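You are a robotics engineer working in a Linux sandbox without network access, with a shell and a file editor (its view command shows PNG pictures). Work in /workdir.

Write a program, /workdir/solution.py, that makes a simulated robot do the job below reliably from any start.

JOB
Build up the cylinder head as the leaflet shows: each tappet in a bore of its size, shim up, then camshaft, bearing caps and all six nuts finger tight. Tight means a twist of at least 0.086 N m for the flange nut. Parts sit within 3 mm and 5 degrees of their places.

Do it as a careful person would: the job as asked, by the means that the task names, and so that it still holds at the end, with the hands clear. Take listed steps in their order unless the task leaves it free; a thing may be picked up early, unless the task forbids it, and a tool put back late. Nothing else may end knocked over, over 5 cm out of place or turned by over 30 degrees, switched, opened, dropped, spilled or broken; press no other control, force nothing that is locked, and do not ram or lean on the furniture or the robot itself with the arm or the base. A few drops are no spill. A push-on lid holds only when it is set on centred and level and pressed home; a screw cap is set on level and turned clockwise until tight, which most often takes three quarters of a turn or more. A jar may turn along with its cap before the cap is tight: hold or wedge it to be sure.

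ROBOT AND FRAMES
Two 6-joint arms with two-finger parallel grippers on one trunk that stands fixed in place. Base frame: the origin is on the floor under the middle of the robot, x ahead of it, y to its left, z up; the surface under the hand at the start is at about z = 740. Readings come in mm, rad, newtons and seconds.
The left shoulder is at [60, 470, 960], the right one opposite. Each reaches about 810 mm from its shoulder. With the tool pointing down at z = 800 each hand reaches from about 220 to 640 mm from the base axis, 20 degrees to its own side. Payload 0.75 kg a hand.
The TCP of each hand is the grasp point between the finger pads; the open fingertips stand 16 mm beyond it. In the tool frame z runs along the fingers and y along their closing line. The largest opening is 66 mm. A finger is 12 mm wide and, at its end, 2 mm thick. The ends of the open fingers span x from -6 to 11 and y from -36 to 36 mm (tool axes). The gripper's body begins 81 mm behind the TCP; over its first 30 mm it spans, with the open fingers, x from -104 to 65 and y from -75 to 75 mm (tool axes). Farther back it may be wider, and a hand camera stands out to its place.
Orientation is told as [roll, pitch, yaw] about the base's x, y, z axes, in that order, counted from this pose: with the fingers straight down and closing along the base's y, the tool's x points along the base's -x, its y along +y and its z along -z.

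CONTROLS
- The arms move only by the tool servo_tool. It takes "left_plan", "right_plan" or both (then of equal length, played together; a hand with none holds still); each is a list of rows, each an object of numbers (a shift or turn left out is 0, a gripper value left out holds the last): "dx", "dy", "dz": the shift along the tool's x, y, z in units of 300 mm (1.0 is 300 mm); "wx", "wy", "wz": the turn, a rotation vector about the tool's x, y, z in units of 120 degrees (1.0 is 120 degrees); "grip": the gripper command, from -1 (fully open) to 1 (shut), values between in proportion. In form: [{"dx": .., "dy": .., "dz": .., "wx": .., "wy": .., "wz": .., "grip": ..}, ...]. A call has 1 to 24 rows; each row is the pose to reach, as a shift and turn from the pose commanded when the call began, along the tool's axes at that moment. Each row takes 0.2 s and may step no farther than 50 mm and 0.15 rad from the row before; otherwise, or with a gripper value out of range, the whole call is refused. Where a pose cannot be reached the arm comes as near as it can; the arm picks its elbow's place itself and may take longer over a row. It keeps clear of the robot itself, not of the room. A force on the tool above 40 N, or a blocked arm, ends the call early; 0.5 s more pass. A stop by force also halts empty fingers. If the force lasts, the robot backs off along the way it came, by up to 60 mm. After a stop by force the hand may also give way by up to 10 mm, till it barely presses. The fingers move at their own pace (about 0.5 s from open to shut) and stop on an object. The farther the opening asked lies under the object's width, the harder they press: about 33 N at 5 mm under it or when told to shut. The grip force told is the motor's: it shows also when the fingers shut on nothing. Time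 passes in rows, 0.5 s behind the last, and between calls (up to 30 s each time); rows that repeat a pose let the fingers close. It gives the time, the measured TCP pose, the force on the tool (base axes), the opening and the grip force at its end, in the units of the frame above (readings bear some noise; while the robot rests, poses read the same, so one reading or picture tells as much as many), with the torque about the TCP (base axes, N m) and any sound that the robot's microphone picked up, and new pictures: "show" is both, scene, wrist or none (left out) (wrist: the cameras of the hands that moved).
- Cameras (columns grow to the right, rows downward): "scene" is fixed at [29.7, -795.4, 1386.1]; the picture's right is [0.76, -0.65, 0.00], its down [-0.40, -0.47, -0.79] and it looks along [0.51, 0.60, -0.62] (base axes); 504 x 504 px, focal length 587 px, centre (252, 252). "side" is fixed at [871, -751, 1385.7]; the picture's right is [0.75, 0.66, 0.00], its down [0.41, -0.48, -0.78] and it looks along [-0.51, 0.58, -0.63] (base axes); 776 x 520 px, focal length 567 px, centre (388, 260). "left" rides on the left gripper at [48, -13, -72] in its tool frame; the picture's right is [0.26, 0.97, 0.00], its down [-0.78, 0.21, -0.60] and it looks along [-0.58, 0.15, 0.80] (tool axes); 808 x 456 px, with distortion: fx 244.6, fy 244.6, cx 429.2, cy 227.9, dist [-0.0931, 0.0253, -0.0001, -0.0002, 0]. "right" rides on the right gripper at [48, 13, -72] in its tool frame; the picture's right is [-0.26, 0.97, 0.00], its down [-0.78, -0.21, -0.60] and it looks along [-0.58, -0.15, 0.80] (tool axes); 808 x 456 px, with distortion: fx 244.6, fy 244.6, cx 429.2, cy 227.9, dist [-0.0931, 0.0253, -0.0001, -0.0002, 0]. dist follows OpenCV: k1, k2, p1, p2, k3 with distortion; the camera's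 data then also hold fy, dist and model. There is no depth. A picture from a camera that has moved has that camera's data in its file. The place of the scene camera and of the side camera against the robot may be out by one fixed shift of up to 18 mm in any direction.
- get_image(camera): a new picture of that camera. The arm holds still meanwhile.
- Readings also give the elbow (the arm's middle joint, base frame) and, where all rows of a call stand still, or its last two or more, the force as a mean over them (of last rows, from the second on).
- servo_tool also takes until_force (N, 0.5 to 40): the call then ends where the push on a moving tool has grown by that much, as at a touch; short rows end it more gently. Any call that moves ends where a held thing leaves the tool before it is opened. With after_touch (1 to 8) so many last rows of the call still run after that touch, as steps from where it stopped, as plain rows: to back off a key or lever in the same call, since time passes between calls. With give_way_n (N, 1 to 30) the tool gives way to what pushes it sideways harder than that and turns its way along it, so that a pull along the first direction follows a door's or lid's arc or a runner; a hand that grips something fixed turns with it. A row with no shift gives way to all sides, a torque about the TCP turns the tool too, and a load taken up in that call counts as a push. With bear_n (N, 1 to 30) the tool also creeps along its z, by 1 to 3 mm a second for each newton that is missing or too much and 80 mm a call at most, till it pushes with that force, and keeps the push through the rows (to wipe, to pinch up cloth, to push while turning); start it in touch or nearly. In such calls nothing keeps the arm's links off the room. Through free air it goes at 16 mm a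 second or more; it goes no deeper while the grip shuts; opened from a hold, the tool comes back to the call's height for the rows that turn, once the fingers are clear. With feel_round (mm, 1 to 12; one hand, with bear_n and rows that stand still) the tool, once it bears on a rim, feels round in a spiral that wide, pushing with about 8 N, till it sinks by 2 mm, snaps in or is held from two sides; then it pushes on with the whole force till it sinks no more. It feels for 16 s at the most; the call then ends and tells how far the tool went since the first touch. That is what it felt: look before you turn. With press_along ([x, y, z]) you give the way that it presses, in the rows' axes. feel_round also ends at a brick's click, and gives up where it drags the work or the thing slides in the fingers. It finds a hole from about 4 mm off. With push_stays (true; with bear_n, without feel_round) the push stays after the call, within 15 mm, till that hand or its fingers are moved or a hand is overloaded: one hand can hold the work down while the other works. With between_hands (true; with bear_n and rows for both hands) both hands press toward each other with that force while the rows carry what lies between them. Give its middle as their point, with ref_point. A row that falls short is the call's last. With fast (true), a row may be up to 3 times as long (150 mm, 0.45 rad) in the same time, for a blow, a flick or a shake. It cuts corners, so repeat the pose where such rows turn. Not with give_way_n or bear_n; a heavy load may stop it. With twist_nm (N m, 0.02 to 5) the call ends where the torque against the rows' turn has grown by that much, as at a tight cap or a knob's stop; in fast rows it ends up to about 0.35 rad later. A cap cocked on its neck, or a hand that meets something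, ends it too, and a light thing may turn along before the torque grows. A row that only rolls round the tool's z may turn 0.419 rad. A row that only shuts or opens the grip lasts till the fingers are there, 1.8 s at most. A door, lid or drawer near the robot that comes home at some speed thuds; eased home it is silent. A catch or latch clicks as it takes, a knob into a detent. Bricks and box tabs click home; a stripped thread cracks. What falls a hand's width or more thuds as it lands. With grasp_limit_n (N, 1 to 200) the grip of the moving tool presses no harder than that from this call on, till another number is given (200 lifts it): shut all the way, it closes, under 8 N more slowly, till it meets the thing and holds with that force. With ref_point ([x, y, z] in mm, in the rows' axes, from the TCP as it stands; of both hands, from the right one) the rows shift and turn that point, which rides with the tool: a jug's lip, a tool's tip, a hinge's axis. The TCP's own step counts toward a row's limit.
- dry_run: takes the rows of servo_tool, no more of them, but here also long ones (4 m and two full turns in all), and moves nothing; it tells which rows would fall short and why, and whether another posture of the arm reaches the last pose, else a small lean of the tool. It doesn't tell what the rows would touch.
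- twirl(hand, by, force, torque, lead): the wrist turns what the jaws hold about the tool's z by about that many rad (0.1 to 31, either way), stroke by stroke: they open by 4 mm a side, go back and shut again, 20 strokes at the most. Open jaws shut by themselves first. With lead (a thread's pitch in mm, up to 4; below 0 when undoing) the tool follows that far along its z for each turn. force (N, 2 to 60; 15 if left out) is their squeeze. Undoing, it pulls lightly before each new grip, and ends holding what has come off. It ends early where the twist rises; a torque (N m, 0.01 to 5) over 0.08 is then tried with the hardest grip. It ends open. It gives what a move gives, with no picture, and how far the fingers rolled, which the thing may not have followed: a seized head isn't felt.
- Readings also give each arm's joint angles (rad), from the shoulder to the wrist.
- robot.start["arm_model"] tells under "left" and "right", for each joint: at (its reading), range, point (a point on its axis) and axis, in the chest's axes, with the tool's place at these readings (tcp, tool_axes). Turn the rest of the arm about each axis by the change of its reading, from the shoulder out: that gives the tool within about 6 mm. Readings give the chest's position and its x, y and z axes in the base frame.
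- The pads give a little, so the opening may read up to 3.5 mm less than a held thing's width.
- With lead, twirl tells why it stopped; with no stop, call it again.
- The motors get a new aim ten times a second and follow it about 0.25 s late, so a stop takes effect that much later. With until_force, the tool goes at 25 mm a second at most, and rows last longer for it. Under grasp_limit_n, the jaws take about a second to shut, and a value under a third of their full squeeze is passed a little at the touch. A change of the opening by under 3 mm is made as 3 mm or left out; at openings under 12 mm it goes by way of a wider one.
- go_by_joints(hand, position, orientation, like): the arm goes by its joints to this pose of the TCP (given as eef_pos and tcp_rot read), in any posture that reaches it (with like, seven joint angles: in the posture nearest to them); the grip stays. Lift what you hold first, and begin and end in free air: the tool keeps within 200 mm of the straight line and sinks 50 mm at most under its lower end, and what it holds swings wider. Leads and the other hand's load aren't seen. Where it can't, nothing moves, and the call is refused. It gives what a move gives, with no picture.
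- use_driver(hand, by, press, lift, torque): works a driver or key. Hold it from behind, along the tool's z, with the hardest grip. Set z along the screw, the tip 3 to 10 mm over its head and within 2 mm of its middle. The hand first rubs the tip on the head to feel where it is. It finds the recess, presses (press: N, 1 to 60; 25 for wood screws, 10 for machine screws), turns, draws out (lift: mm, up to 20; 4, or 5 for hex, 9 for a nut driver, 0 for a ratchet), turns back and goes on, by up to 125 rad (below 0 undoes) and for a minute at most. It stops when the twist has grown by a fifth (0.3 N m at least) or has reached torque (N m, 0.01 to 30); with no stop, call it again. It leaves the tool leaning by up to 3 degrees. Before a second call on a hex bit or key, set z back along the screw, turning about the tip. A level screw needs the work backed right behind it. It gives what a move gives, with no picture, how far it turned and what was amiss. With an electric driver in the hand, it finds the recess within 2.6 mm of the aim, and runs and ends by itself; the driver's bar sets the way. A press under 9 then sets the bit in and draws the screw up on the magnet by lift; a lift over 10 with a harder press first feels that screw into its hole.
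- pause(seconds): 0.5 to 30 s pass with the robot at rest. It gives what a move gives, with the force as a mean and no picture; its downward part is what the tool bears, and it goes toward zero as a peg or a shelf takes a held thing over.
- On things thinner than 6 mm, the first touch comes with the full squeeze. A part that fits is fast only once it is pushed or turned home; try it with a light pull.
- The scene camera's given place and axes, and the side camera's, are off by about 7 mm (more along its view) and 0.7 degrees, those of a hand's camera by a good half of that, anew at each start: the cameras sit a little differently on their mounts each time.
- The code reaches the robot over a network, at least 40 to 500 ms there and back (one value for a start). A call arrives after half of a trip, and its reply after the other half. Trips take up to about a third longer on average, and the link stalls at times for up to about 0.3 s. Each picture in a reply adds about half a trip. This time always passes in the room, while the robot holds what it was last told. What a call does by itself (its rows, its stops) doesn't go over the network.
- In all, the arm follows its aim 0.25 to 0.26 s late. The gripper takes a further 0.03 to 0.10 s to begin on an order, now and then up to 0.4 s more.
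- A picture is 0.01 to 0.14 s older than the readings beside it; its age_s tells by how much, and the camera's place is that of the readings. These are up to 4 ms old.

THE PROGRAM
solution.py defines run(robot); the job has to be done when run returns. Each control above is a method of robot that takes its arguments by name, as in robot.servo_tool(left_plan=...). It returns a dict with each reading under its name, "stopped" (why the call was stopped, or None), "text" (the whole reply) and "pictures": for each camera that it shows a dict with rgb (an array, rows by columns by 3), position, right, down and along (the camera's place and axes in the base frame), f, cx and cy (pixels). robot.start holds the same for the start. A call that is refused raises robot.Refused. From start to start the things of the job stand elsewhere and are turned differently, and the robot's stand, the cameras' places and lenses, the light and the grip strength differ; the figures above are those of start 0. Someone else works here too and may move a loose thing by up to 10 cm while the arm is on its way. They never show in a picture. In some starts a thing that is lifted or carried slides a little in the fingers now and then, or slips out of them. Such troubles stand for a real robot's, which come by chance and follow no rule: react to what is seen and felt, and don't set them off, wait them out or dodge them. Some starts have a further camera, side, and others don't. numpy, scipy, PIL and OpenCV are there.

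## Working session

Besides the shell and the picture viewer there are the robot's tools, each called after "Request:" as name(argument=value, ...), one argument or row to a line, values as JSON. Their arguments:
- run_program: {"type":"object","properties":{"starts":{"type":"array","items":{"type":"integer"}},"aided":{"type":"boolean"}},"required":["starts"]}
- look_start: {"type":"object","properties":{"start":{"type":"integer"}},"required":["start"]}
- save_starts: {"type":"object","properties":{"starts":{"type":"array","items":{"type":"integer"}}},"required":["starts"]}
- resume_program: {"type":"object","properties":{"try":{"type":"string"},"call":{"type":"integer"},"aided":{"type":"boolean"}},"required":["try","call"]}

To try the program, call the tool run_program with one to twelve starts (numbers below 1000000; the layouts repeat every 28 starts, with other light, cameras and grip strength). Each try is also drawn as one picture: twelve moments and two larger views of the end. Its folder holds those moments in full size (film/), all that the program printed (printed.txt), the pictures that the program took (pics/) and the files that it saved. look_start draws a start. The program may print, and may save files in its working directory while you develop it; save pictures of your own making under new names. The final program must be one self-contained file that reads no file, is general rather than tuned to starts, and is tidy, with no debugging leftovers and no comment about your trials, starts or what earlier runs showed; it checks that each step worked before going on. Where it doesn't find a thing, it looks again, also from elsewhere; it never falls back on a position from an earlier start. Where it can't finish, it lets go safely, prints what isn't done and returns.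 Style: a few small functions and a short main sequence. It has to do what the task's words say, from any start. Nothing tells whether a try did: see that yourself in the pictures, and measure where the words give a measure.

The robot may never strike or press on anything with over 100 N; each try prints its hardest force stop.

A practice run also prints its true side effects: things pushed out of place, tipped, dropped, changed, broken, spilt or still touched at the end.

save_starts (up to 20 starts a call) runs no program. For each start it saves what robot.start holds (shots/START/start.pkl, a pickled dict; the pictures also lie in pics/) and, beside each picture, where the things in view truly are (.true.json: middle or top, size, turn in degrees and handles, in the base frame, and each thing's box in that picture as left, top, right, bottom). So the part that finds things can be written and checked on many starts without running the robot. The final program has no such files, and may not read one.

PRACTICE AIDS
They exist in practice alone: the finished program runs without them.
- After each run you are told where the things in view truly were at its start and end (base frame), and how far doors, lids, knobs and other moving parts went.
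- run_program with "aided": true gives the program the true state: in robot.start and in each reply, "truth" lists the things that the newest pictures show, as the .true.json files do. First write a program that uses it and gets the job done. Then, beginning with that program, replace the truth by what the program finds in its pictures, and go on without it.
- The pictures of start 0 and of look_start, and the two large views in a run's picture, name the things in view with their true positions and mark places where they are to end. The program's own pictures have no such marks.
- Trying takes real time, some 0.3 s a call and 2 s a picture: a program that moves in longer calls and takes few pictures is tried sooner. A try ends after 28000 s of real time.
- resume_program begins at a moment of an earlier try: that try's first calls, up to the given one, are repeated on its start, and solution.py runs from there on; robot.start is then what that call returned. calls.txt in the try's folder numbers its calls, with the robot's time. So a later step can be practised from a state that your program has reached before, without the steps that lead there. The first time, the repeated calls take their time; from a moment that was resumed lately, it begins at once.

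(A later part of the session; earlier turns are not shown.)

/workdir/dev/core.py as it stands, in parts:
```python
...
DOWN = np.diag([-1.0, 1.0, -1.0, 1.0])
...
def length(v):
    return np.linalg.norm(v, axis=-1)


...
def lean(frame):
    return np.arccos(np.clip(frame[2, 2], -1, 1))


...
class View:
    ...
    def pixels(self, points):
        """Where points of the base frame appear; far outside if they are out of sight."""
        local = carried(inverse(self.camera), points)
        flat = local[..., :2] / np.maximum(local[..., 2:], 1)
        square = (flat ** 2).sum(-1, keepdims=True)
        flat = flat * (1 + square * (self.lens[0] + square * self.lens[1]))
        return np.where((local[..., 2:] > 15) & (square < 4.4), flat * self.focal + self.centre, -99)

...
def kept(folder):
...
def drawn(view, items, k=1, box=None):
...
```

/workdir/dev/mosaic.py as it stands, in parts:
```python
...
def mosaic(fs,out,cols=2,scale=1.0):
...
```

```bash
cd /workdir; cat src/3_vision.py src/4_arm.py
```

```text
# ---------------------------------------------------------------- vision

class View:
    """A picture with its camera's pose and the things (shape, pose) that may block its sight."""

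    def __init__(self, picture, camera, blinds=()):
        self.rgb, self.camera, self.blinds = picture["rgb"], camera, list(blinds)
        self.focal = np.array([picture["f"], picture.get("fy", picture["f"])])
        self.centre = np.array([picture["cx"], picture["cy"]]) - 0.5
        self.lens = picture.get("dist", np.zeros(5))
        self.size = np.array(self.rgb.shape[1::-1])
        self.cache = {}

    def pixels(self, points):
        """Where points of the base frame appear; far outside if they are out of sight."""
        local = carried(inverse(self.camera), points)
        flat = local[..., :2] / np.maximum(local[..., 2:], 1)
        square = (flat ** 2).sum(-1, keepdims=True)
        flat = flat * (1 + square * (self.lens[0] + square * self.lens[1]))
        return np.where((local[..., 2:] > 15) & (square < 4.4), flat * self.focal + self.centre, -99)

    def grey(self, colour):
        """One channel mixed from the three; with no mixture, one that only tells black from the rest."""
        if colour not in self.cache:
            rgb = self.rgb.astype(np.float32)
            mixed = rgb @ np.float32(colour) if colour else np.minimum(rgb.max(2), 130)
            self.cache[colour] = cv2.GaussianBlur(mixed, (0, 0), 0.6)
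        return self.cache[colour]

    def slopes(self, colour, blur):
        """The way in which the picture gets brighter, with strong edges all counted alike."""
        if (colour, blur) not in self.cache:
            grey = cv2.GaussianBlur(self.grey(colour), (0, 0), blur)
            slopes = np.dstack([cv2.Sobel(grey, -1, 1, 0), cv2.Sobel(grey, -1, 0, 1)]) * (blur / 3.2)
            slopes /= length(slopes)[..., None] + 25
            self.cache[colour, blur] = np.pad(slopes[1:-1, 1:-1], ((1, 1), (1, 1), (0, 0)))
        return self.cache[colour, blur]

    def shows(self, points):
        pixels = self.pixels(points)
        seen = ((pixels > 3) & (pixels < self.size - 4)).all(1)
        for shape, frame in self.blinds:
            back = inverse(frame)
            seen &= ~shape.hides(carried(back, points), carried(back, self.camera[:3, 3]), 0.5)
        return seen

    def edges(self, shape, frame, blind=True):
        """The visible samples: points, pixels, the way to the brighter side, and whether that is known."""
        eye = carried(inverse(frame), self.camera[:3, 3])
        rows = shape.samples(eye)
        rows = rows[(unit(eye - rows[:, :3]) * rows[:, 9:12]).sum(1) > 0.08]
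        if shape.colour:
            rows = rows[~shape.hides(rows[:, :3], eye)]
        if blind:
            rows = rows[self.shows(carried(frame, rows[:, :3]))]
        pixels, along, inward = (self.pixels(carried(frame, rows[:, :3] + 0.1 * step))
                                 for step in (0, rows[:, 3:6], rows[:, 6:9]))
        normals = unit((along - pixels)[:, ::-1] * [-1, 1])
        flipped = ((inward - pixels) * normals).sum(1) * np.where(rows[:, 12] < 0, -1, 1) < 0
        return rows[:, :3], pixels, np.where(flipped[:, None], -normals, normals), rows[:, 12] != 0


def seek(grey, pixels, normals, signed, reach):
    """How far along its normal each sample's edge lies in the picture, and how strong it is."""
    steps = np.arange(-reach - 1, reach + 1.01, 0.5)
    profile = 0
    for aside in (-1, 0, 1):
        spots = (pixels + aside * normals[:, ::-1] * [-1, 1])[:, None] + steps[:, None] * normals[:, None]
        profile += cv2.remap(grey, spots.astype(np.float32), None, cv2.INTER_LINEAR, borderMode=cv2.BORDER_REPLICATE) / 3
    rise = profile[:, 2:] - profile[:, :-2]
    rise = np.where(signed[:, None], rise, np.abs(rise))
    before, middle, after, steps = rise[:, :-2], rise[:, 1:-1], rise[:, 2:], steps[2:-2]
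    peaks = (middle >= after) & (middle > before) & (middle > 4)
    merit = peaks * np.sqrt(np.abs(middle)) * np.exp(-0.7 * (steps / reach) ** 2)
    best = np.arange(len(pixels)), merit.argmax(1)
    bend = np.minimum(before[best] - 2 * middle[best] + after[best], -1e-6)
    return steps[best[1]] + np.clip((before[best] - after[best]) / bend, -1, 1) / 4, middle[best] * peaks[best]


def fit(sights, guess, spread, reaches=(6, 4, 3, 2, 2)):
    """Moves a pose till its edges lie on those of the pictures.

    sights are pairs (view, shape); spread tells how far each of the six ways of moving is trusted.
    Returns the pose, the share of its visible edges that were found, and their number.
    """
    frame, stiffness = guess, np.diag(0.5 / np.square(spread))
    for reach in reaches:
        rates, gaps, weights = [], [], []
        for view, shape in sights:
            points, pixels, normals, signed = view.edges(shape, frame)
            if len(points) < 8:
                continue
            gap, strength = seek(view.grey(shape.colour), pixels, normals, signed, reach)
            moved = [view.pixels(carried(frame @ from_six(way * 1e-4), points)) for way in np.eye(6)]
            rates.append(((moved - pixels) * normals).sum(2).T * 1e4)
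            gaps.append(gap)
            weights.append(np.minimum(strength / 20, 1))
        if not rates:
            return frame, 0.0, 0
        rates, gaps, weights = np.vstack(rates), np.concatenate(gaps), np.concatenate(weights)
        drift, step = to_six(inverse(guess) @ frame), np.zeros(6)
        for _ in range(6):
            trust = weights / (1 + ((gaps - rates @ step) * 4 / reach) ** 2)
            step = np.linalg.solve(rates.T * trust @ rates + stiffness, rates.T * trust @ gaps - stiffness @ drift)
        frame = frame @ from_six(step)
    found = (weights > 0.3) & (np.abs(gaps - rates @ step) < 1)
    return frame, found.mean(), found.sum()


def sweep(view, shape, centre, span, step, yaws, blur=1.5, most=120):
    """Tries an upright shape on a level grid round the centre; gives merits and poses, the best first."""
    ticks = [np.arange(-half, half + 0.1, step) for half in np.broadcast_to(span, 2)]
    grid = np.stack(np.meshgrid(*ticks, [0], indexing="ij"), -1)[:, :, 0]
    slopes, merits = view.slopes(shape.colour, blur), []
    for yaw in yaws:
        frame = upright(centre, yaw)
        points, _, normals, signed = view.edges(shape, frame, blind=False)
        merit, chosen = np.zeros(grid.shape[:2]), slice(None, None, 1 + signed.sum() // most)
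        for point, normal in zip(carried(frame, points[signed][chosen]), normals[signed][chosen]):
            rise = cv2.remap(slopes, view.pixels(point + grid).astype(np.float32), None, cv2.INTER_LINEAR) @ normal
            merit += rise * np.abs(rise)
        merits.append(merit / max(signed[chosen].sum(), 1))
    merit, which = np.max(merits, axis=0), np.argmax(merits, axis=0)
    peaks = np.argwhere((merit >= cv2.dilate(merit, np.ones((5, 5)))) & (merit > 0))
    peaks = sorted(map(tuple, peaks), key=lambda peak: -merit[peak])
    return [(merit[peak], upright(centre + grid[peak], yaws[which[peak]])) for peak in peaks[:16]]


# ---------------------------------------------------------------- arms

UPPER_ARM, FOREARM, HAND = np.array([59.55, 0.0, 300.0]), 300.0, 199.8
JOINT_AXES = (Z, Y, Y, Z, Y, Z)
LOWEST = np.array([-2.9, -1.7, 0.42, -2.9, 0.25, -2.9])
HIGHEST = np.array([2.9, 1.15, 3.0, 2.9, 2.1, 2.9])
SAG = np.array([0.0, -0.024, -0.007, 0.0, -0.002, 0.0])
FRICTION = np.array([0.003, 0.021, 0.010, 0.005, 0.006, 0.005])
OFFSET_SPREAD = np.array([1.5, 0.6, 0.8, 3.0, 1.5, 2.5]) * DEG


def links(shoulder, angles):
    """The frames of the six joints, and last that of the tool."""
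    frames = [shift(shoulder)]
    for angle, axis, arm in zip(angles, JOINT_AXES, (0, 0, UPPER_ARM, 0, FOREARM * Z, 0)):
        frames.append(frames[-1] @ shift(arm) @ turn(angle * axis))
    return frames[1:] + [frames[-1] @ shift(HAND * Z)]


def joint_rates(shoulder, angles, point):
    """How the tool turns and how its point shifts with each joint."""
    frames = links(shoulder, angles)
    axes = np.array([frame[:3, :3] @ axis for frame, axis in zip(frames, JOINT_AXES)])
    return np.c_[axes, np.cross(axes, [point - frame[:3, 3] for frame in frames[:6]])].T


def joint_angles(shoulder, tool):
    """The joint angles for a tool pose; the elbow comes out straight where it is out of reach."""
    wrist = tool[:3, 3] - HAND * tool[:3, 2] - shoulder
    upper, crank = length(UPPER_ARM), np.arctan2(UPPER_ARM[0], UPPER_ARM[2])
    bend = np.arccos(np.clip((wrist @ wrist - upper ** 2 - FOREARM ** 2) / (2 * upper * FOREARM), -1, 1))
    waist = np.arctan2(wrist[1], wrist[0])
    lift = (np.arctan2(length(wrist[:2]), wrist[2])
            - np.arctan2(FOREARM * np.sin(bend), upper + FOREARM * np.cos(bend)) - crank)
    rest = inverse(turn(waist * Z) @ turn((lift + bend + crank) * Y)) @ tool
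    return np.array([waist, lift, bend + crank, np.arctan2(rest[1, 2], rest[0, 2]), lean(rest),
                     np.arctan2(rest[2, 1], -rest[2, 0])])


def camera_pose(picture):
    axes = np.transpose([picture["right"], picture["down"], picture["along"]])
    return pose(Rotation.from_matrix(axes).as_matrix(), picture["position"])


class Arm:
    """One arm. Its poses are true ones: the readings, corrected by the joints' learnt offsets."""

    def __init__(self, robot, side):
        self.robot, self.side = robot, side
        self.way = 1 if side == "left" else -1
        self.shoulder = np.array([60.0, 470.0 * self.way, 960.0])
        self.offsets, self.sag = np.zeros(6), SAG.copy()
        self.read(robot.start)
        self.command = self.reading
        self.mount = inverse(self.reading) @ camera_pose(robot.start["pictures"][side])

    def read(self, reply):
        rotation = Rotation.from_euler("xyz", reply[self.side + "_tcp_rot"]).as_matrix()
        self.reading = pose(rotation, reply[self.side + "_eef_pos"]) @ DOWN
        self.motors = joint_angles(self.shoulder, self.reading)
        self.opening = reply[self.side + "_grip_width"]
        self.reply = reply

    @property
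    def tool(self):
        return links(self.shoulder, self.motors + self.offsets)[-1]

    def motors_for(self, tool):
        return joint_angles(self.shoulder, tool) - self.offsets

    def room(self, tool):
        """How far the joints stay from their limits in this pose; below zero it is out of reach."""
        motors = self.motors_for(tool)
        return min((motors - LOWEST).min(), (HIGHEST - motors).min())

    def send(self, commands, opening=None, **options):
        """Plays a row for each set of commanded joint angles, and more rows where a step is too long."""
        frames = [self.command]
        for angles in commands:
            last, step = frames[-1], to_six(inverse(frames[-1]) @ links(self.shoulder, angles)[-1])
            count = 1 + int(max(length(step[:3]) / 0.145, length(step[3:]) / 48))
            frames += [last @ from_six(step * (index + 1) / count) for index in range(count)]
        for chunk in np.array_split(frames[1:], (len(frames) + 18) // 20):
            rows = []
            for frame in chunk:
                step = to_six(inverse(self.command) @ frame) / np.repeat([120 * DEG, 300], 3)
                rows.append(dict(zip(("wx", "wy", "wz", "dx", "dy", "dz"), step.tolist())))
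                if opening is not None:
                    rows[-1]["grip"] = float(np.clip(1 - opening / 33, -1, 1))
            self.read(self.robot.servo_tool(**{self.side + "_plan": rows}, **options))
            self.command = chunk[-1]
            trace("send", self.side, len(rows), "e", (joint_angles(self.shoulder, self.command) - self.motors) * 1000, "w", self.opening, "F", self.reply[self.side + "_wrist_force"], self.reply["stopped"], level=2) #D
            if self.reply["stopped"]:
                self.command = self.reading
                return False
        return True

    def follow(self, path, **options):
        """Runs through motor angles; each command leads its joint by what gravity and friction take."""
        ways = np.clip(np.diff([self.motors, *path], axis=0) / 0.001, -1, 1)
        return self.send(path + self.sag + ways * FRICTION, **options)

    def swing(self, tool, **options):
        """Goes to a pose by the joints, through free air."""
        goal = self.motors_for(tool)
        count = 1 + int(max(np.abs(goal - self.motors) / [0.07, 0.07, 0.1, 0.12, 0.12, 0.13]))
        return self.follow(np.linspace(self.motors, goal, count + 1)[1:], **options)

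    def slide(self, tool, pace=12.0, **options):
        """Goes to a pose along a straight line, by so many mm a row."""
        start = self.tool
        step = to_six(inverse(start) @ tool)
        count = 1 + int(max(length(step[3:]), 200 * length(step[:3])) / pace)
        path = [self.motors_for(start @ from_six(step * (index + 1) / count)) for index in range(count)]
        return self.follow(np.array(path), **options)

    def jump(self, tool):
        """Goes to a pose by the robot's own means, after which the commanded pose is known."""
        target = links(self.shoulder, self.motors_for(tool))[-1]
        angles = Rotation.from_matrix((target @ DOWN)[:3, :3]).as_euler("xyz")
        like = np.insert(self.motors_for(tool) * np.where([1, 0, 0, 1, 0, 1], -self.way, 1), 2, 0)
        self.read(self.robot.go_by_joints(hand=self.side, position=target[:3, 3].tolist(),
                                          orientation=angles.tolist(), like=like.tolist()))
        self.command = self.reading if self.reply["stopped"] else target

    def grip(self, opening, rows=1, **options):
        self.send([joint_angles(self.shoulder, self.command)] * rows, opening, **options)

    def settle(self, tool, point=FINGERTIP * Z, within=0.4, rise=1.0, tries=12):
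        """Brings a point of the tool to its place against the joints' friction; the wrist does the finest steps."""
        goal = carried(tool, point)
        bias = np.zeros(6)
        for attempt in range(tries):
            now = self.tool
            miss = np.r_[to_six(tool @ inverse(now))[:3], goal - carried(now, point)]
            trace("settle", attempt, np.degrees(miss[:3]), miss[3:], level=1) #D
            if length(miss[3:5]) < within and abs(miss[5]) < rise and length(miss[:3]) < 1.2 * DEG:
                return True
            weights = 1 / np.array([DEG, DEG, DEG, within, within, rise])
            rates = joint_rates(self.shoulder, self.motors + self.offsets, carried(now, point)) * weights[:, None]
            for joints in ([3, 4], [3, 4, 5], [0, 3, 4, 5], [1, 3, 4, 5], [0, 1, 3, 4, 5], range(6)):
                step = np.zeros(6)
                step[joints] = np.linalg.solve(rates[:, joints].T @ rates[:, joints] + 400 * np.eye(len(joints)),
                                               rates[:, joints].T @ (miss * weights))
                if length(miss * weights - rates @ step) < 0.8:
                    break
            ways, before = np.sign(step) * (np.abs(step) > 0.0007), self.motors
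            self.send([before + step + self.sag + bias + ways * FRICTION])
            bias += 0.7 * np.abs(ways) * np.clip(before + step - self.motors, -0.006, 0.006)
        return False

    def bearing(self, point):
        return np.arctan2(*(point - self.shoulder)[1::-1])

    def vantage(self, target, distance, tilt=25 * DEG, swerve=0.0, spin=0.0):
        """A pose that shows the target from that far, or from as near as the arm reaches."""
        tool = pointing(self.bearing(target) + swerve, tilt) @ turn(spin * Z)
        tool = shift(target - carried(tool, self.mount[:3, 3] + distance * unit(Z - 0.3 * X))) @ tool
        for _ in range(100):
            if self.room(tool) > 0.05:
                break
            tool = shift(5 * unit((self.shoulder - tool[:3, 3]) * [1, 1, 0])) @ tool
        return tool

    def view(self):
        picture = self.robot.get_image(camera=self.side)["pictures"][self.side]
        return View(picture, self.tool @ self.mount, [(finger_shape(self.opening), self.tool)])

    def find_mount(self):
        """Learns how the camera sits on the hand from the outlines of the fingers."""
        sights = []
        for opening in (30, 66):
            self.grip(opening, 2)
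            view = self.view()
            view.camera, view.blinds = np.eye(4), []
            sights.append((view, finger_shape(self.opening)))
        for view, _ in sights:
            view.camera = self.mount
        spread = [0.01, 0.01, 0.01, 4, 4, 4]
        best = max((fit(sights, shift(nudge), spread, (16, 8, 4, 2, 2)) for nudge in 4 * np.r_[np.eye(3), -np.eye(3)]),
                   key=lambda result: result[2])
        trace("mount", self.side, to_six(best[0]), best[1:]) #D
        self.mount = inverse(best[0]) @ self.mount


class Gauge:
    """Finds the head's place and the offsets of both arms' joints from all sights of the head."""

    def __init__(self, arms, head):
        self.arms, self.head, self.sights = arms, head, []

    def add(self, arm, seen):
        self.sights.append((arm, arm.motors, inverse(arm.tool) @ seen))
        for _ in range(3 if len(self.sights) < 12 else 1):
            self.refine()

    def refine(self):
        stiffness = 1 / np.r_[OFFSET_SPREAD, OFFSET_SPREAD, 1, 300, 300, 3] ** 2
        matrix = np.diag(stiffness)
        pull = -stiffness * np.r_[self.arms[0].offsets, self.arms[1].offsets, 0, 0, 0, self.head[2, 3] - DECK]
        for arm, motors, seen in self.sights:
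            tool = links(arm.shoulder, motors + arm.offsets)[-1]
            point, error = tool[:3, 3], self.head @ inverse(tool @ seen)
            miss = np.r_[to_six(error)[:3], carried(error, point) - point]
            rates, first = np.zeros((6, 16)), 6 * self.arms.index(arm)
            rates[:, first:first + 6] = joint_rates(arm.shoulder, motors + arm.offsets, point)
            rates[:, 12] = -np.r_[Z, np.cross(Z, point - self.head[:3, 3])]
            rates[3:, 13:] = -np.eye(3)
            weights = 1 / (np.repeat([0.15 * DEG, 0.5], 3) * max(1, length(seen[:3, 3]) / 150)) ** 2
            if len(self.sights) > 8:
                weights /= 1 + miss ** 2 @ weights / 30
            matrix += rates.T * weights @ rates
            pull += rates.T * weights @ miss
        step = np.linalg.solve(matrix, pull)
        for arm, change in zip(self.arms, (step[:6], step[6:12])):
            arm.offsets = arm.offsets + change
        self.head = upright(self.head[:3, 3] + step[13:], heading(self.head) + step[12])
```

```bash
cd /workdir; cat src/5_job.py dev/build.py dev/dbg.py dev/x2.py dev/x1.py; cat dev/feas.py | head -80
```

```text
# ---------------------------------------------------------------- the job

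BENCH_MIDDLE = np.array([500.0, -40.0, DECK])


class Job:
    def __init__(self, robot):
        self.robot = robot
        self.arms = self.left, self.right = Arm(robot, "left"), Arm(robot, "right")
        self.gauge = None

    @property
    def head(self):
        return self.gauge.head

    def parking(self, arm):
        return shift([330, 430 * arm.way, 1030]) @ pointing(0, 20 * DEG)

    def search_head(self, view, centre, span, yaws):
        tries = [fit([(view, HEAD)], frame, [0.1, 0.1, 0.1, 40, 40, 40], (10, 6, 4, 3, 2, 2))
                 for _, frame in sweep(view, HEAD, centre, span, 6, yaws, 2.5, 80)[:4]]
        frame, share, count = max(tries, key=lambda result: result[2], default=(None, 0, 0))
        trace("search_head", share, count, frame[:3, 3]) #D
        return frame if share > 0.5 and count > 120 else None

    def calibrate(self):
        for arm in self.arms:
            arm.jump(self.parking(arm))
            arm.find_mount()
        for arm in self.arms:
            arm.swing(arm.vantage(BENCH_MIDDLE, 330))
            seen = self.search_head(arm.view(), BENCH_MIDDLE, (180, 220), np.arange(60, 121, 6) * DEG)
            if self.gauge is None:
                self.gauge = Gauge(self.arms, upright([*seen[:2, 3], DECK], heading(seen)))
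            self.gauge.add(arm, seen)
            for along, distance, tilt, swerve, spin in ((0, 230, 45, 0, 0), (60, 200, 35, 35, 0), (-60, 200, 35, -35, 0),
                                                        (60, 210, 5, 0, 50), (-60, 210, 5, 0, -50)):
                target = carried(self.head, [along, 0, 30])
                arm.swing(arm.vantage(target, distance, tilt * DEG, swerve * DEG, spin * DEG))
                view = arm.view()
                seen = self.search_head(view, self.head[:3, 3], 24, [heading(self.head)])
                if seen is not None:
                    trace("before", to_six(inverse(self.head) @ seen) * [57, 57, 57, 1, 1, 1]) #D
                    self.gauge.add(arm, seen)
            trace("offsets", np.degrees(arm.offsets), self.head[:3, 3], np.degrees(heading(self.head))) #D
            arm.swing(self.parking(arm))
import sys,glob,re
# build.py final | dev [experiment.py]
mode=sys.argv[1]
src=''.join(open(f).read() for f in sorted(glob.glob('/workdir/src/[0-9]*.py')))
if mode=='final':
    src=''.join(l for l in src.splitlines(True) if not l.rstrip().endswith('#D'))
    src=re.sub(r'\n{4,}','\n\n\n',src).rstrip()+'\n'
    open('/workdir/solution.py','w').write(src)
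else:
    src+='\n'+open('/workdir/dev/dbg.py').read()
    open('/workdir/dev/core.py','w').write(src)
    if len(sys.argv)>2: open('/workdir/solution.py','w').write(src+'\n'+open(sys.argv[2]).read())
import pickle as _pickle, time as _time, os as _os
np.set_printoptions(precision=2, suppress=True, linewidth=250)
_LOG = open("trace.txt", "w") if _os.path.exists("solution.py") and "runs" in _os.getcwd() else None
_STATE = dict(calls=0, t0=_time.time(), time=0, pics=0)
def trace(*a, level=0):
    if _LOG:
        print(f"[{_STATE['calls']} {_STATE['time']:.0f}s p{_STATE['pics']}]" + "  " * level, *[round(float(x), 2) if isinstance(x, (float, np.floating)) else x for x in a], file=_LOG, flush=True)
class Spy:
    def __init__(s, robot): s.robot, s.start, s.Refused, s.truth = robot, robot.start, robot.Refused, robot.start.get("truth")
    def __getattr__(s, name):
        def call(**kw):
            r = getattr(s.robot, name)(**kw); _STATE["calls"] += 1; _STATE["time"] = r.get("time", _STATE["time"])
            if r.get("truth"): s.truth = r["truth"]
            if r.get("pictures"): _STATE["pics"] = _STATE["calls"]
            if any("reach" in k for k in r): trace("!! reach", [k for k in r if "reach" in k])
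            if r.get("stopped"): trace("!! stopped", r["stopped"])
            if "sound" in r.get("text", "") or "heard" in r.get("text", ""): trace("!! sound", [l for l in r["text"].split("\n") if "sound" in l or "heard" in l])
            return r
        return call
def keep(tag, view, **more):
    d = dict(tag=tag, call=_STATE["calls"], jpg=cv2.imencode(".png", view.rgb)[1], camera=view.camera, focal=view.focal, centre=view.centre, lens=view.lens, **more)
    with open("views.pkl", "ab") as f: _pickle.dump(d, f)
def kept(folder):
    out = []
    with open(folder + "/views.pkl", "rb") as f:
        while True:
            try: d = _pickle.load(f)
            except EOFError: return out
            v = View(dict(rgb=cv2.imdecode(d["jpg"], 1), f=d["focal"][0], fy=d["focal"][1], cx=d["centre"][0] + .5, cy=d["centre"][1] + .5, dist=d["lens"]), d["camera"])
            if "tool" in d: v.blinds = [(finger_shape(d["opening"]), d["tool"])]
            v.info = d; out.append(v)
def drawn(view, items, k=1, box=None):
    im = cv2.resize(view.rgb[..., ::-1], None, fx=k, fy=k, interpolation=cv2.INTER_CUBIC)
    for shape, frame in items:
        for p in view.edges(shape, frame)[1]:
            cv2.circle(im, tuple((((p + .5) * k - .5) * 16).round().astype(int).tolist()), 12 if k < 2 else 20, (255, 0, 255), -1, cv2.LINE_AA, 4)
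    if box is not None:
        c = np.clip(view.pixels(np.array(box[0], float)), box[1], view.size - box[1]); x0, y0 = ((c - box[1]) * k).astype(int); n = int(2 * box[1] * k)
        im = im[y0:y0 + n, x0:x0 + n].copy()
    return im
def run(robot):
    robot=Spy(robot);a=Arm(robot,'right')
    T=shift([560,-470,960])@pointing(0,.35);a.jump(T);T=a.command
    def go(F,tag,n=3):
        step=to_six(inverse(a.command)@F)/np.repeat([120*DEG,300],3)
        row=dict(zip(("wx","wy","wz","dx","dy","dz"),step.tolist()))
        r=robot.servo_tool(right_plan=[row]*n);a.read(r);a.command=F
        f=np.array(r.get('right_mean force',r['right_wrist_force']))
        trace(tag,'got',a.reading[:3,3]-T[:3,3],'e',(np.delete(r['right_joint angles'],2)-joint_angles(a.shoulder,F)).round(3)*1000,'F',f.round(1),'M',r['right_moment'])
    for i in range(1,25): go(T@turn(.001*i*Y),'pitch')
    B=a.command
    for i in range(1,25): go(B@turn(.002*i*Z),'roll')
    B=a.command
    for i in range(1,9): go(B@turn(.03*(i%2)*Z),'toggle')
def run(robot):
    robot=Spy(robot);job=Job(robot);job.calibrate()
    truth={(t['name'],tuple(t['centre'])):t for t in robot.start['truth']}.values()
    get=lambda n:[t for t in truth if n in t['name']]
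    def shoot(arm,tag,target,dist,tilt,swerve,spin=0,low=800):
        T=arm.vantage(np.array(target,float),dist,tilt*DEG,swerve*DEG,spin*DEG)
        z=min(carried(T,[[3,0,17],[60,0,-80],[0,33,17],[0,-33,17]])[:,2])
        if z<low: T=raised(T,low-z)
        arm.swing(raised(T,40));arm.slide(T);ok=arm.settle(T)
        keep(tag,arm.view(),tool=arm.tool,opening=arm.opening,target=target,head=job.head,truth=list(truth))
        arm.slide(raised(T,40))
    L,R=job.arms
    for t in get('large')[:1]+get('small')[:1]:
        for tilt,sw in ((0,0),(20,40),(20,-40),(40,0)): shoot(L,t['name'],t['centre'],105,tilt,sw,low=785)
    shoot(L,'redtray',np.mean([t['centre'] for t in get('tappet')],0),230,10,0)
    L.swing(raised(L.tool,120))
    c=get('camshaft')[0];ax=np.array([np.cos(np.radians(c['yaw'])),np.sin(np.radians(c['yaw'])),0])
    for u in (-110,0,90):
        for tilt,sw in ((0,40),(0,-20)): shoot(L,'camshaft',c['centre']+u*ax,150,tilt,sw,low=880)
    L.swing(raised(L.tool,80));L.swing(job.parking(L))
    for t in get('nut')[-1:]+get('cap')[-1:]:
        for tilt,sw in ((0,0),(20,40),(20,-40),(40,0)): shoot(R,t['name'],t['centre'],95,tilt,sw,low=775)
    shoot(R,'greentray',np.mean([t['centre'] for t in get('nut')+get('cap')],0),230,10,0)
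    R.swing(raised(R.tool,120))
    for u in (110,0,-110):
        for tilt,sw in ((0,-40),(0,20)): shoot(R,'camshaft',c['centre']+u*ax,150,tilt,sw,low=880)
    R.swing(raised(R.tool,80));R.swing(job.parking(R))
from geo import *
import pickle
R0=np.diag([-1.,1.,-1.])
SH={'left':np.array([60,470,960.]),'right':np.array([60,-470,960.])}
def Rz(a):return Rot.from_euler('z',a).as_matrix()
def Ry(a):return Rot.from_euler('y',a).as_matrix()
def Rx(a):return Rot.from_euler('x',a).as_matrix()
def aim(az,tilt,skew=0): return Rz(np.radians(az))@Rx(np.radians(skew))@Ry(np.radians(-tilt))@R0
def grip_pts(w):
    P=[]
    for s in np.r_[np.arange(0,64,2.),70,80,90]:
        xs=np.linspace(-1.5-.36*min(s,60),7.8+.21*min(s,60)+(8 if 48<s<70 else 0),7)
        for e in(-1,1):
            for y in np.linspace(w/2+.1*s,w/2+2.3+.41*min(s,48),3): P+=[[x,e*y,16.5-s] for x in xs]
    P+=[[x,y,z] for x in(-22,0,25) for y in np.linspace(-77,77,15) for z in(-81,-100)]
    P+=[[x,y,z] for x in(-30,30) for y in (-35,0,35) for z in np.arange(-100,-220,-15)]
    P+=[[x,y,z] for x,z in((47,-80),(57,-70),(66,-80),(57,-90),(35,-80)) for y in(-24,-12,0,12,24)]
    P+=[[x,y,z] for x,z in((-50,-112),(-75,-102),(-104,-90),(-115,-115)) for y in(-25,0,25)]
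    return np.array(P)
def dbox(P,lo,hi):
    q=np.maximum(lo-P,P-hi);return np.linalg.norm(np.maximum(q,0),axis=-1)+np.minimum(q.max(-1),0)
def dcyl(P,c,r,top):
    q=np.stack([np.hypot(P[...,0]-c[0],P[...,1]-c[1])-r,P[...,2]-top],-1);return np.linalg.norm(np.maximum(q,0),axis=-1)+np.minimum(q.max(-1),0)
def clear_head(P):
    d=dbox(P,np.array([-146,-60,-80]),np.array([146,60,3]))
    for u in(-92,0,92):
        d=np.minimum(d,dbox(P,np.array([u-8,-32,-9]),np.array([u+8,32,29])))
        for v in(-23,23): d=np.minimum(d,dcyl(P,(u,v),4,61.3))
    return d.min(-1)
def reach(side,p,R): return np.linalg.norm(p-200*R[...,2]-SH[side],axis=-1)
if __name__=='__main__':
    lay=pickle.load(open('tmp/layouts.pkl','rb'))
    Hr=Rz(np.pi/2)
    tabs={}
    for skew in (0,-8,8,-15,15):
      for du,r in((26,16.5),(-26,14)):
        G=grip_pts(2*r+3);rows=[]
        for az in range(-180,180,5):
            for tilt in range(-60,61,5):
                R=aim(az,tilt,skew)
                tip=np.array([du,0,27-3-7.]);p=tip-Hr.T@R@np.array([3,0,14.5])
                rows.append((az,tilt,clear_head(p+G@(Hr.T@R).T),*p,*R[:,2]))
        tabs[du,skew]=np.array(rows)
    for skews in((0,),(0,-8,8),(0,-8,8,-15,15)):
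      print('skews',skews)
      for s,(H,th) in lay.items():
        o=[]
        for u in(-92,0,92):
            for du in(-26,26):
                t=np.vstack([tabs[du,k] for k in skews]);p=H[:3,3]+(t[:,3:6]+[u,0,0])@Hr.T;b=(-99,)
                for side in SH:
                    ok=np.linalg.norm(p-200*t[:,6:9]-SH[side],axis=1)<594
                    if ok.any():
                        sc=np.where(ok,np.minimum(t[:,2],2.5)-np.abs(t[:,1])*1e-3,-99);i=sc.argmax();b=max(b,(sc[i],side[0],t[i,0],t[i,1],t[i,2]))
                o.append('%s az%4d t%3d c%4.1f'%b[1:])
        if len(skews)==1 or s in(3,6,8,11,12,13,14,16,18,21,23,25,27): print('%2d'%s,' | '.join(o))
```

View /workdir/start0/pics/000_side.png

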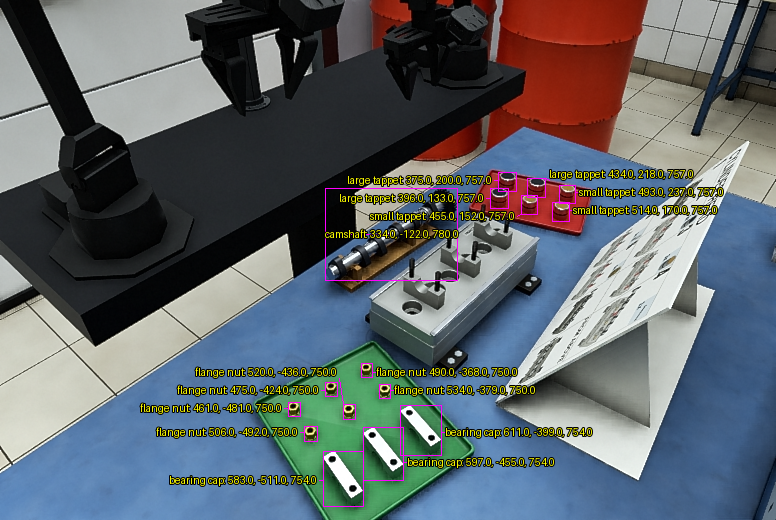

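```bash
cd /workdir; python3 dev/build.py dev; cat dev/mosaic.py dev/zoom.py; cd dev; python3 -c "
from core import *
for s in (17,19,7):
    V=kept('../runs/009_start%d'%s)
    for i,v in enumerate(V):
        d=v.info; t=np.array(d['target'],float)
        print(s,i,d['tag'],t,v.pixels(t).round(),round(float(length(t-v.camera[:3,3]))),round(np.degrees(lean(d['tool']@DOWN))))
" | head -100
```

```text
import cv2, numpy as np, sys
def mosaic(fs,out,cols=2,scale=1.0):
    ims=[]
    for f in fs:
        i=cv2.imread(f) if isinstance(f,str) else f
        if scale!=1: i=cv2.resize(i,None,fx=scale,fy=scale,interpolation=cv2.INTER_AREA if scale<1 else cv2.INTER_CUBIC)
        if isinstance(f,str): cv2.putText(i,f.split('/')[-1][:-4],(4,14),0,0.5,(0,255,255),1)
        ims.append(i)
    h=max(i.shape[0] for i in ims);w=max(i.shape[1] for i in ims)
    ims=[cv2.copyMakeBorder(i,0,h-i.shape[0],0,w-i.shape[1],0) for i in ims]
    while len(ims)%cols: ims.append(ims[0]*0)
    cv2.imwrite(out,np.vstack([np.hstack(ims[r:r+cols]) for r in range(0,len(ims),cols)]))
if __name__=='__main__':
    mosaic(sys.argv[4:],sys.argv[1],int(sys.argv[2]),float(sys.argv[3]))
import cv2, numpy as np, sys
def zoom(im,x0,y0,x1,y1,k,tick=20,gamma=1.0):
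    if isinstance(im,str): im=cv2.imread(im)
    M=np.array([[k,0,-x0*k],[0,k,-y0*k]],float)
    o=cv2.warpAffine(im,M,(int((x1-x0)*k),int((y1-y0)*k)),flags=cv2.INTER_CUBIC)
    if gamma!=1: o=(255*(o/255.)**gamma).astype(np.uint8)
    if tick:
        for x in range(-(-x0//tick)*tick,x1,tick):
            cv2.putText(o,str(x),(int((x-x0)*k)-12,12),0,0.4,(0,255,255),1)
            for y in range(-(-y0//tick)*tick,y1,tick):
                cv2.circle(o,(int((x-x0)*k),int((y-y0)*k)),1,(0,0,255),-1)
        for y in range(-(-y0//tick)*tick,y1,tick): cv2.putText(o,str(y),(0,int((y-y0)*k)+4),0,0.4,(0,255,255),1)
    return o
if __name__=='__main__':
    a=sys.argv
    cv2.imwrite(a[1],zoom(a[2],*map(int,a[3:7]),float(a[7]),gamma=float(a[8]) if len(a)>8 else 1))
17 0 large tappet [489. 373. 757.] [409. 127.] 117 0
17 1 large tappet [489. 373. 757.] [412. 121.] 114 20
17 2 large tappet [489. 373. 757.] [412. 121.] 114 20
17 3 large tappet [489. 373. 757.] [666. 158.] 588 35
17 4 small tappet [470. 305. 757.] [327. 137.] 225 35
17 5 small tappet [470. 305. 757.] [ 194. -213.] 213 49
17 6 small tappet [470. 305. 757.] [-99. -99.] 296 64
17 7 small tappet [470. 305. 757.] [250. 183.] 547 57
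17 8 redtray [479.33 339.   757.  ] [232. 215.] 487 39
17 9 camshaft [358.99 109.98 780.  ] [-99. -99.] 466 14
17 10 camshaft [358.99 109.98 780.  ] [519. 452.] 734 35
17 11 camshaft [338.   2. 780.] [-99. -99.] 877 71
17 12 camshaft [338.   2. 780.] [-99. -99.] 849 96
17 13 camshaft [320.83 -86.35 780.  ] [-99. -99.] 760 70
17 14 camshaft [320.83 -86.35 780.  ] [-99. -99.] 717 96
17 15 flange nut [ 347. -397.  750.] [442. 120.] 121 1
17 16 flange nut [ 347. -397.  750.] [441. 110.] 112 19
17 17 flange nut [ 347. -397.  750.] [257.  58.] 136 14
17 18 flange nut [ 347. -397.  750.] [155. 199.] 174 19
17 19 bearing cap [ 472. -404.  754.] [-99. -99.] 335 21
17 20 bearing cap [ 472. -404.  754.] [-99. -99.] 254 36
17 21 bearing cap [ 472. -404.  754.] [171.  19.] 235 29
17 22 bearing cap [ 472. -404.  754.] [331. 271.] 276 10
17 23 greentray [ 407.   -342.33  751.33] [-99. -99.] 344 34
17 24 camshaft [ 317.01 -105.98  780.  ] [159. 281.] 319 48
17 25 camshaft [ 317.01 -105.98  780.  ] [258. 172.] 267 22
17 26 camshaft [338.   2. 780.] [399. 288.] 312 21
17 27 camshaft [338.   2. 780.] [237. 196.] 285 21
17 28 camshaft [358.99 109.98 780.  ] [436. 322.] 367 20
17 29 camshaft [358.99 109.98 780.  ] [235. 260.] 351 20
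19 0 large tappet [399. 314. 757.] [412. 125.] 123 0
19 1 large tappet [399. 314. 757.] [414. 120.] 116 20
19 2 large tappet [399. 314. 757.] [411. 123.] 115 20
19 3 large tappet [399. 314. 757.] [354. 345.] 507 17
19 4 small tappet [392. 245. 757.] [564. 422.] 252 34
19 5 small tappet [392. 245. 757.] [406. -29.] 196 32
19 6 small tappet [392. 245. 757.] [411. 121.] 115 20
19 7 small tappet [392. 245. 757.] [564. 226.] 566 44
19 8 redtray [395.17 279.67 757.  ] [311. 134.] 254 29
19 9 camshaft [283.08  54.98 780.  ] [318. 148.] 183 5
19 10 camshaft [283.08  54.98 780.  ] [388. 213.] 190 5
19 11 camshaft [285. -55. 780.] [316. 163.] 174 5
19 12 camshaft [285. -55. 780.] [394. 232.] 180 4
19 13 camshaft [ 286.57 -144.99  780.  ] [256. 206.] 210 5
19 14 camshaft [ 286.57 -144.99  780.  ] [397. 294.] 229 4
19 15 flange nut [ 460. -476.  750.] [446. 120.] 120 1
19 16 flange nut [ 460. -476.  750.] [444. 111.] 111 20
19 17 flange nut [ 460. -476.  750.] [441. 111.] 111 19
19 18 flange nut [ 460. -476.  750.] [400. 420.] 386 13
19 19 bearing cap [ 584. -459.  754.] [445. 123.] 115 0
19 20 bearing cap [ 584. -459.  754.] [443. 112.] 108 20
19 21 bearing cap [ 584. -459.  754.] [444. 115.] 107 20
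19 22 bearing cap [ 584. -459.  754.] [-99. -99.] 708 41
19 23 greentray [ 508.67 -410.89  751.33] [457. 137.] 234 11
19 24 camshaft [ 286.92 -164.98  780.  ] [431.  99.] 219 5
19 25 camshaft [ 286.92 -164.98  780.  ] [447.  98.] 219 5
19 26 camshaft [285. -55. 780.] [434. 100.] 227 5
19 27 camshaft [285. -55. 780.] [445. 101.] 227 4
19 28 camshaft [283.08  54.98 780.  ] [447. 111.] 232 4
19 29 camshaft [283.08  54.98 780.  ] [441. 116.] 228 4
7 0 large tappet [388. 378. 757.] [412. 129.] 120 0
7 1 large tappet [388. 378. 757.] [413. 121.] 116 20
7 2 large tappet [388. 378. 757.] [412. 120.] 115 20
7 3 large tappet [388. 378. 757.] [-99. -99.] 440 29
7 4 small tappet [401. 309. 757.] [-99. -99.] 170 6
7 5 small tappet [401. 309. 757.] [-99. -99.] 133 13
7 6 small tappet [401. 309. 757.] [180. 141.] 186 21
7 7 small tappet [401. 309. 757.] [-99. -99.] 518 25
7 8 redtray [394.5 343.5 757. ] [328. 182.] 420 42
7 9 camshaft [363.08 171.98 780.  ] [355. 176.] 518 39
7 10 camshaft [363.08 171.98 780.  ] [-45. 261.] 365 67
7 11 camshaft [365.  62. 780.] [-99. -99.] 272 62
7 12 camshaft [365.  62. 780.] [242. 349.] 304 61
7 13 camshaft [366.57 -27.99 780.  ] [ 13. 271.] 277 56
7 14 camshaft [366.57 -27.99 780.  ] [361. 402.] 308 56
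7 15 flange nut [ 445. -325.  750.] [443. 129.] 110 0
7 16 flange nut [ 445. -325.  750.] [442. 124.] 103 20
7 17 flange nut [ 445. -325.  750.] [441. 123.] 104 20
7 18 flange nut [ 445. -325.  750.] [-99. -99.] 533 25
7 19 bearing cap [ 564. -285.  754.] [504. 139.] 281 41
7 20 bearing cap [ 564. -285.  754.] [442. 176.] 86 42
7 21 bearing cap [ 564. -285.  754.] [432. 139.] 101 28
7 22 bearing cap [ 564. -285.  754.] [-99. -99.] 716 33
7 23 greentray [ 481.11 -251.67  751.33] [650. 590.] 815 15
7 24 camshaft [366.92 -47.98 780.  ] [-99. -99.] 530 11
7 25 camshaft [366.92 -47.98 780.  ] [-99. -99.] 281 91
7 26 camshaft [365.  62. 780.] [-99. -99.] 215 90
7 27 camshaft [365.  62. 780.] [462.  85.] 233 10
7 28 camshaft [363.08 171.98 780.  ] [527. 142.] 246 7
7 29 camshaft [363.08 171.98 780.  ] [455. 188.] 267 11
```

```bash
cd /workdir/dev; python3 -c "
from core import *
from mosaic import mosaic
V=kept('../runs/009_start19');W=kept('../runs/009_start17')
ims=[]
for v,r in [(V[0],60),(V[1],60),(W[0],60),(V[6],60),(V[15],30),(V[16],30),(W[15],30),(W[16],30)]:
    ims.append(cv2.resize(drawn(v,[],4,(v.info['target'],r)),(360,360),interpolation=cv2.INTER_CUBIC))
for v in (V[19],V[20],V[21],V[23]):
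    ims.append(cv2.resize(drawn(v,[],2,(v.info['target'],100)),(360,360),interpolation=cv2.INTER_CUBIC))
mosaic(ims,'../tmp/a.png',4,1)
mosaic([V[i].rgb[...,::-1].copy() for i in (9,11,13,26)],'../tmp/b.png',2,1)
"
```

```text
(no output)
```

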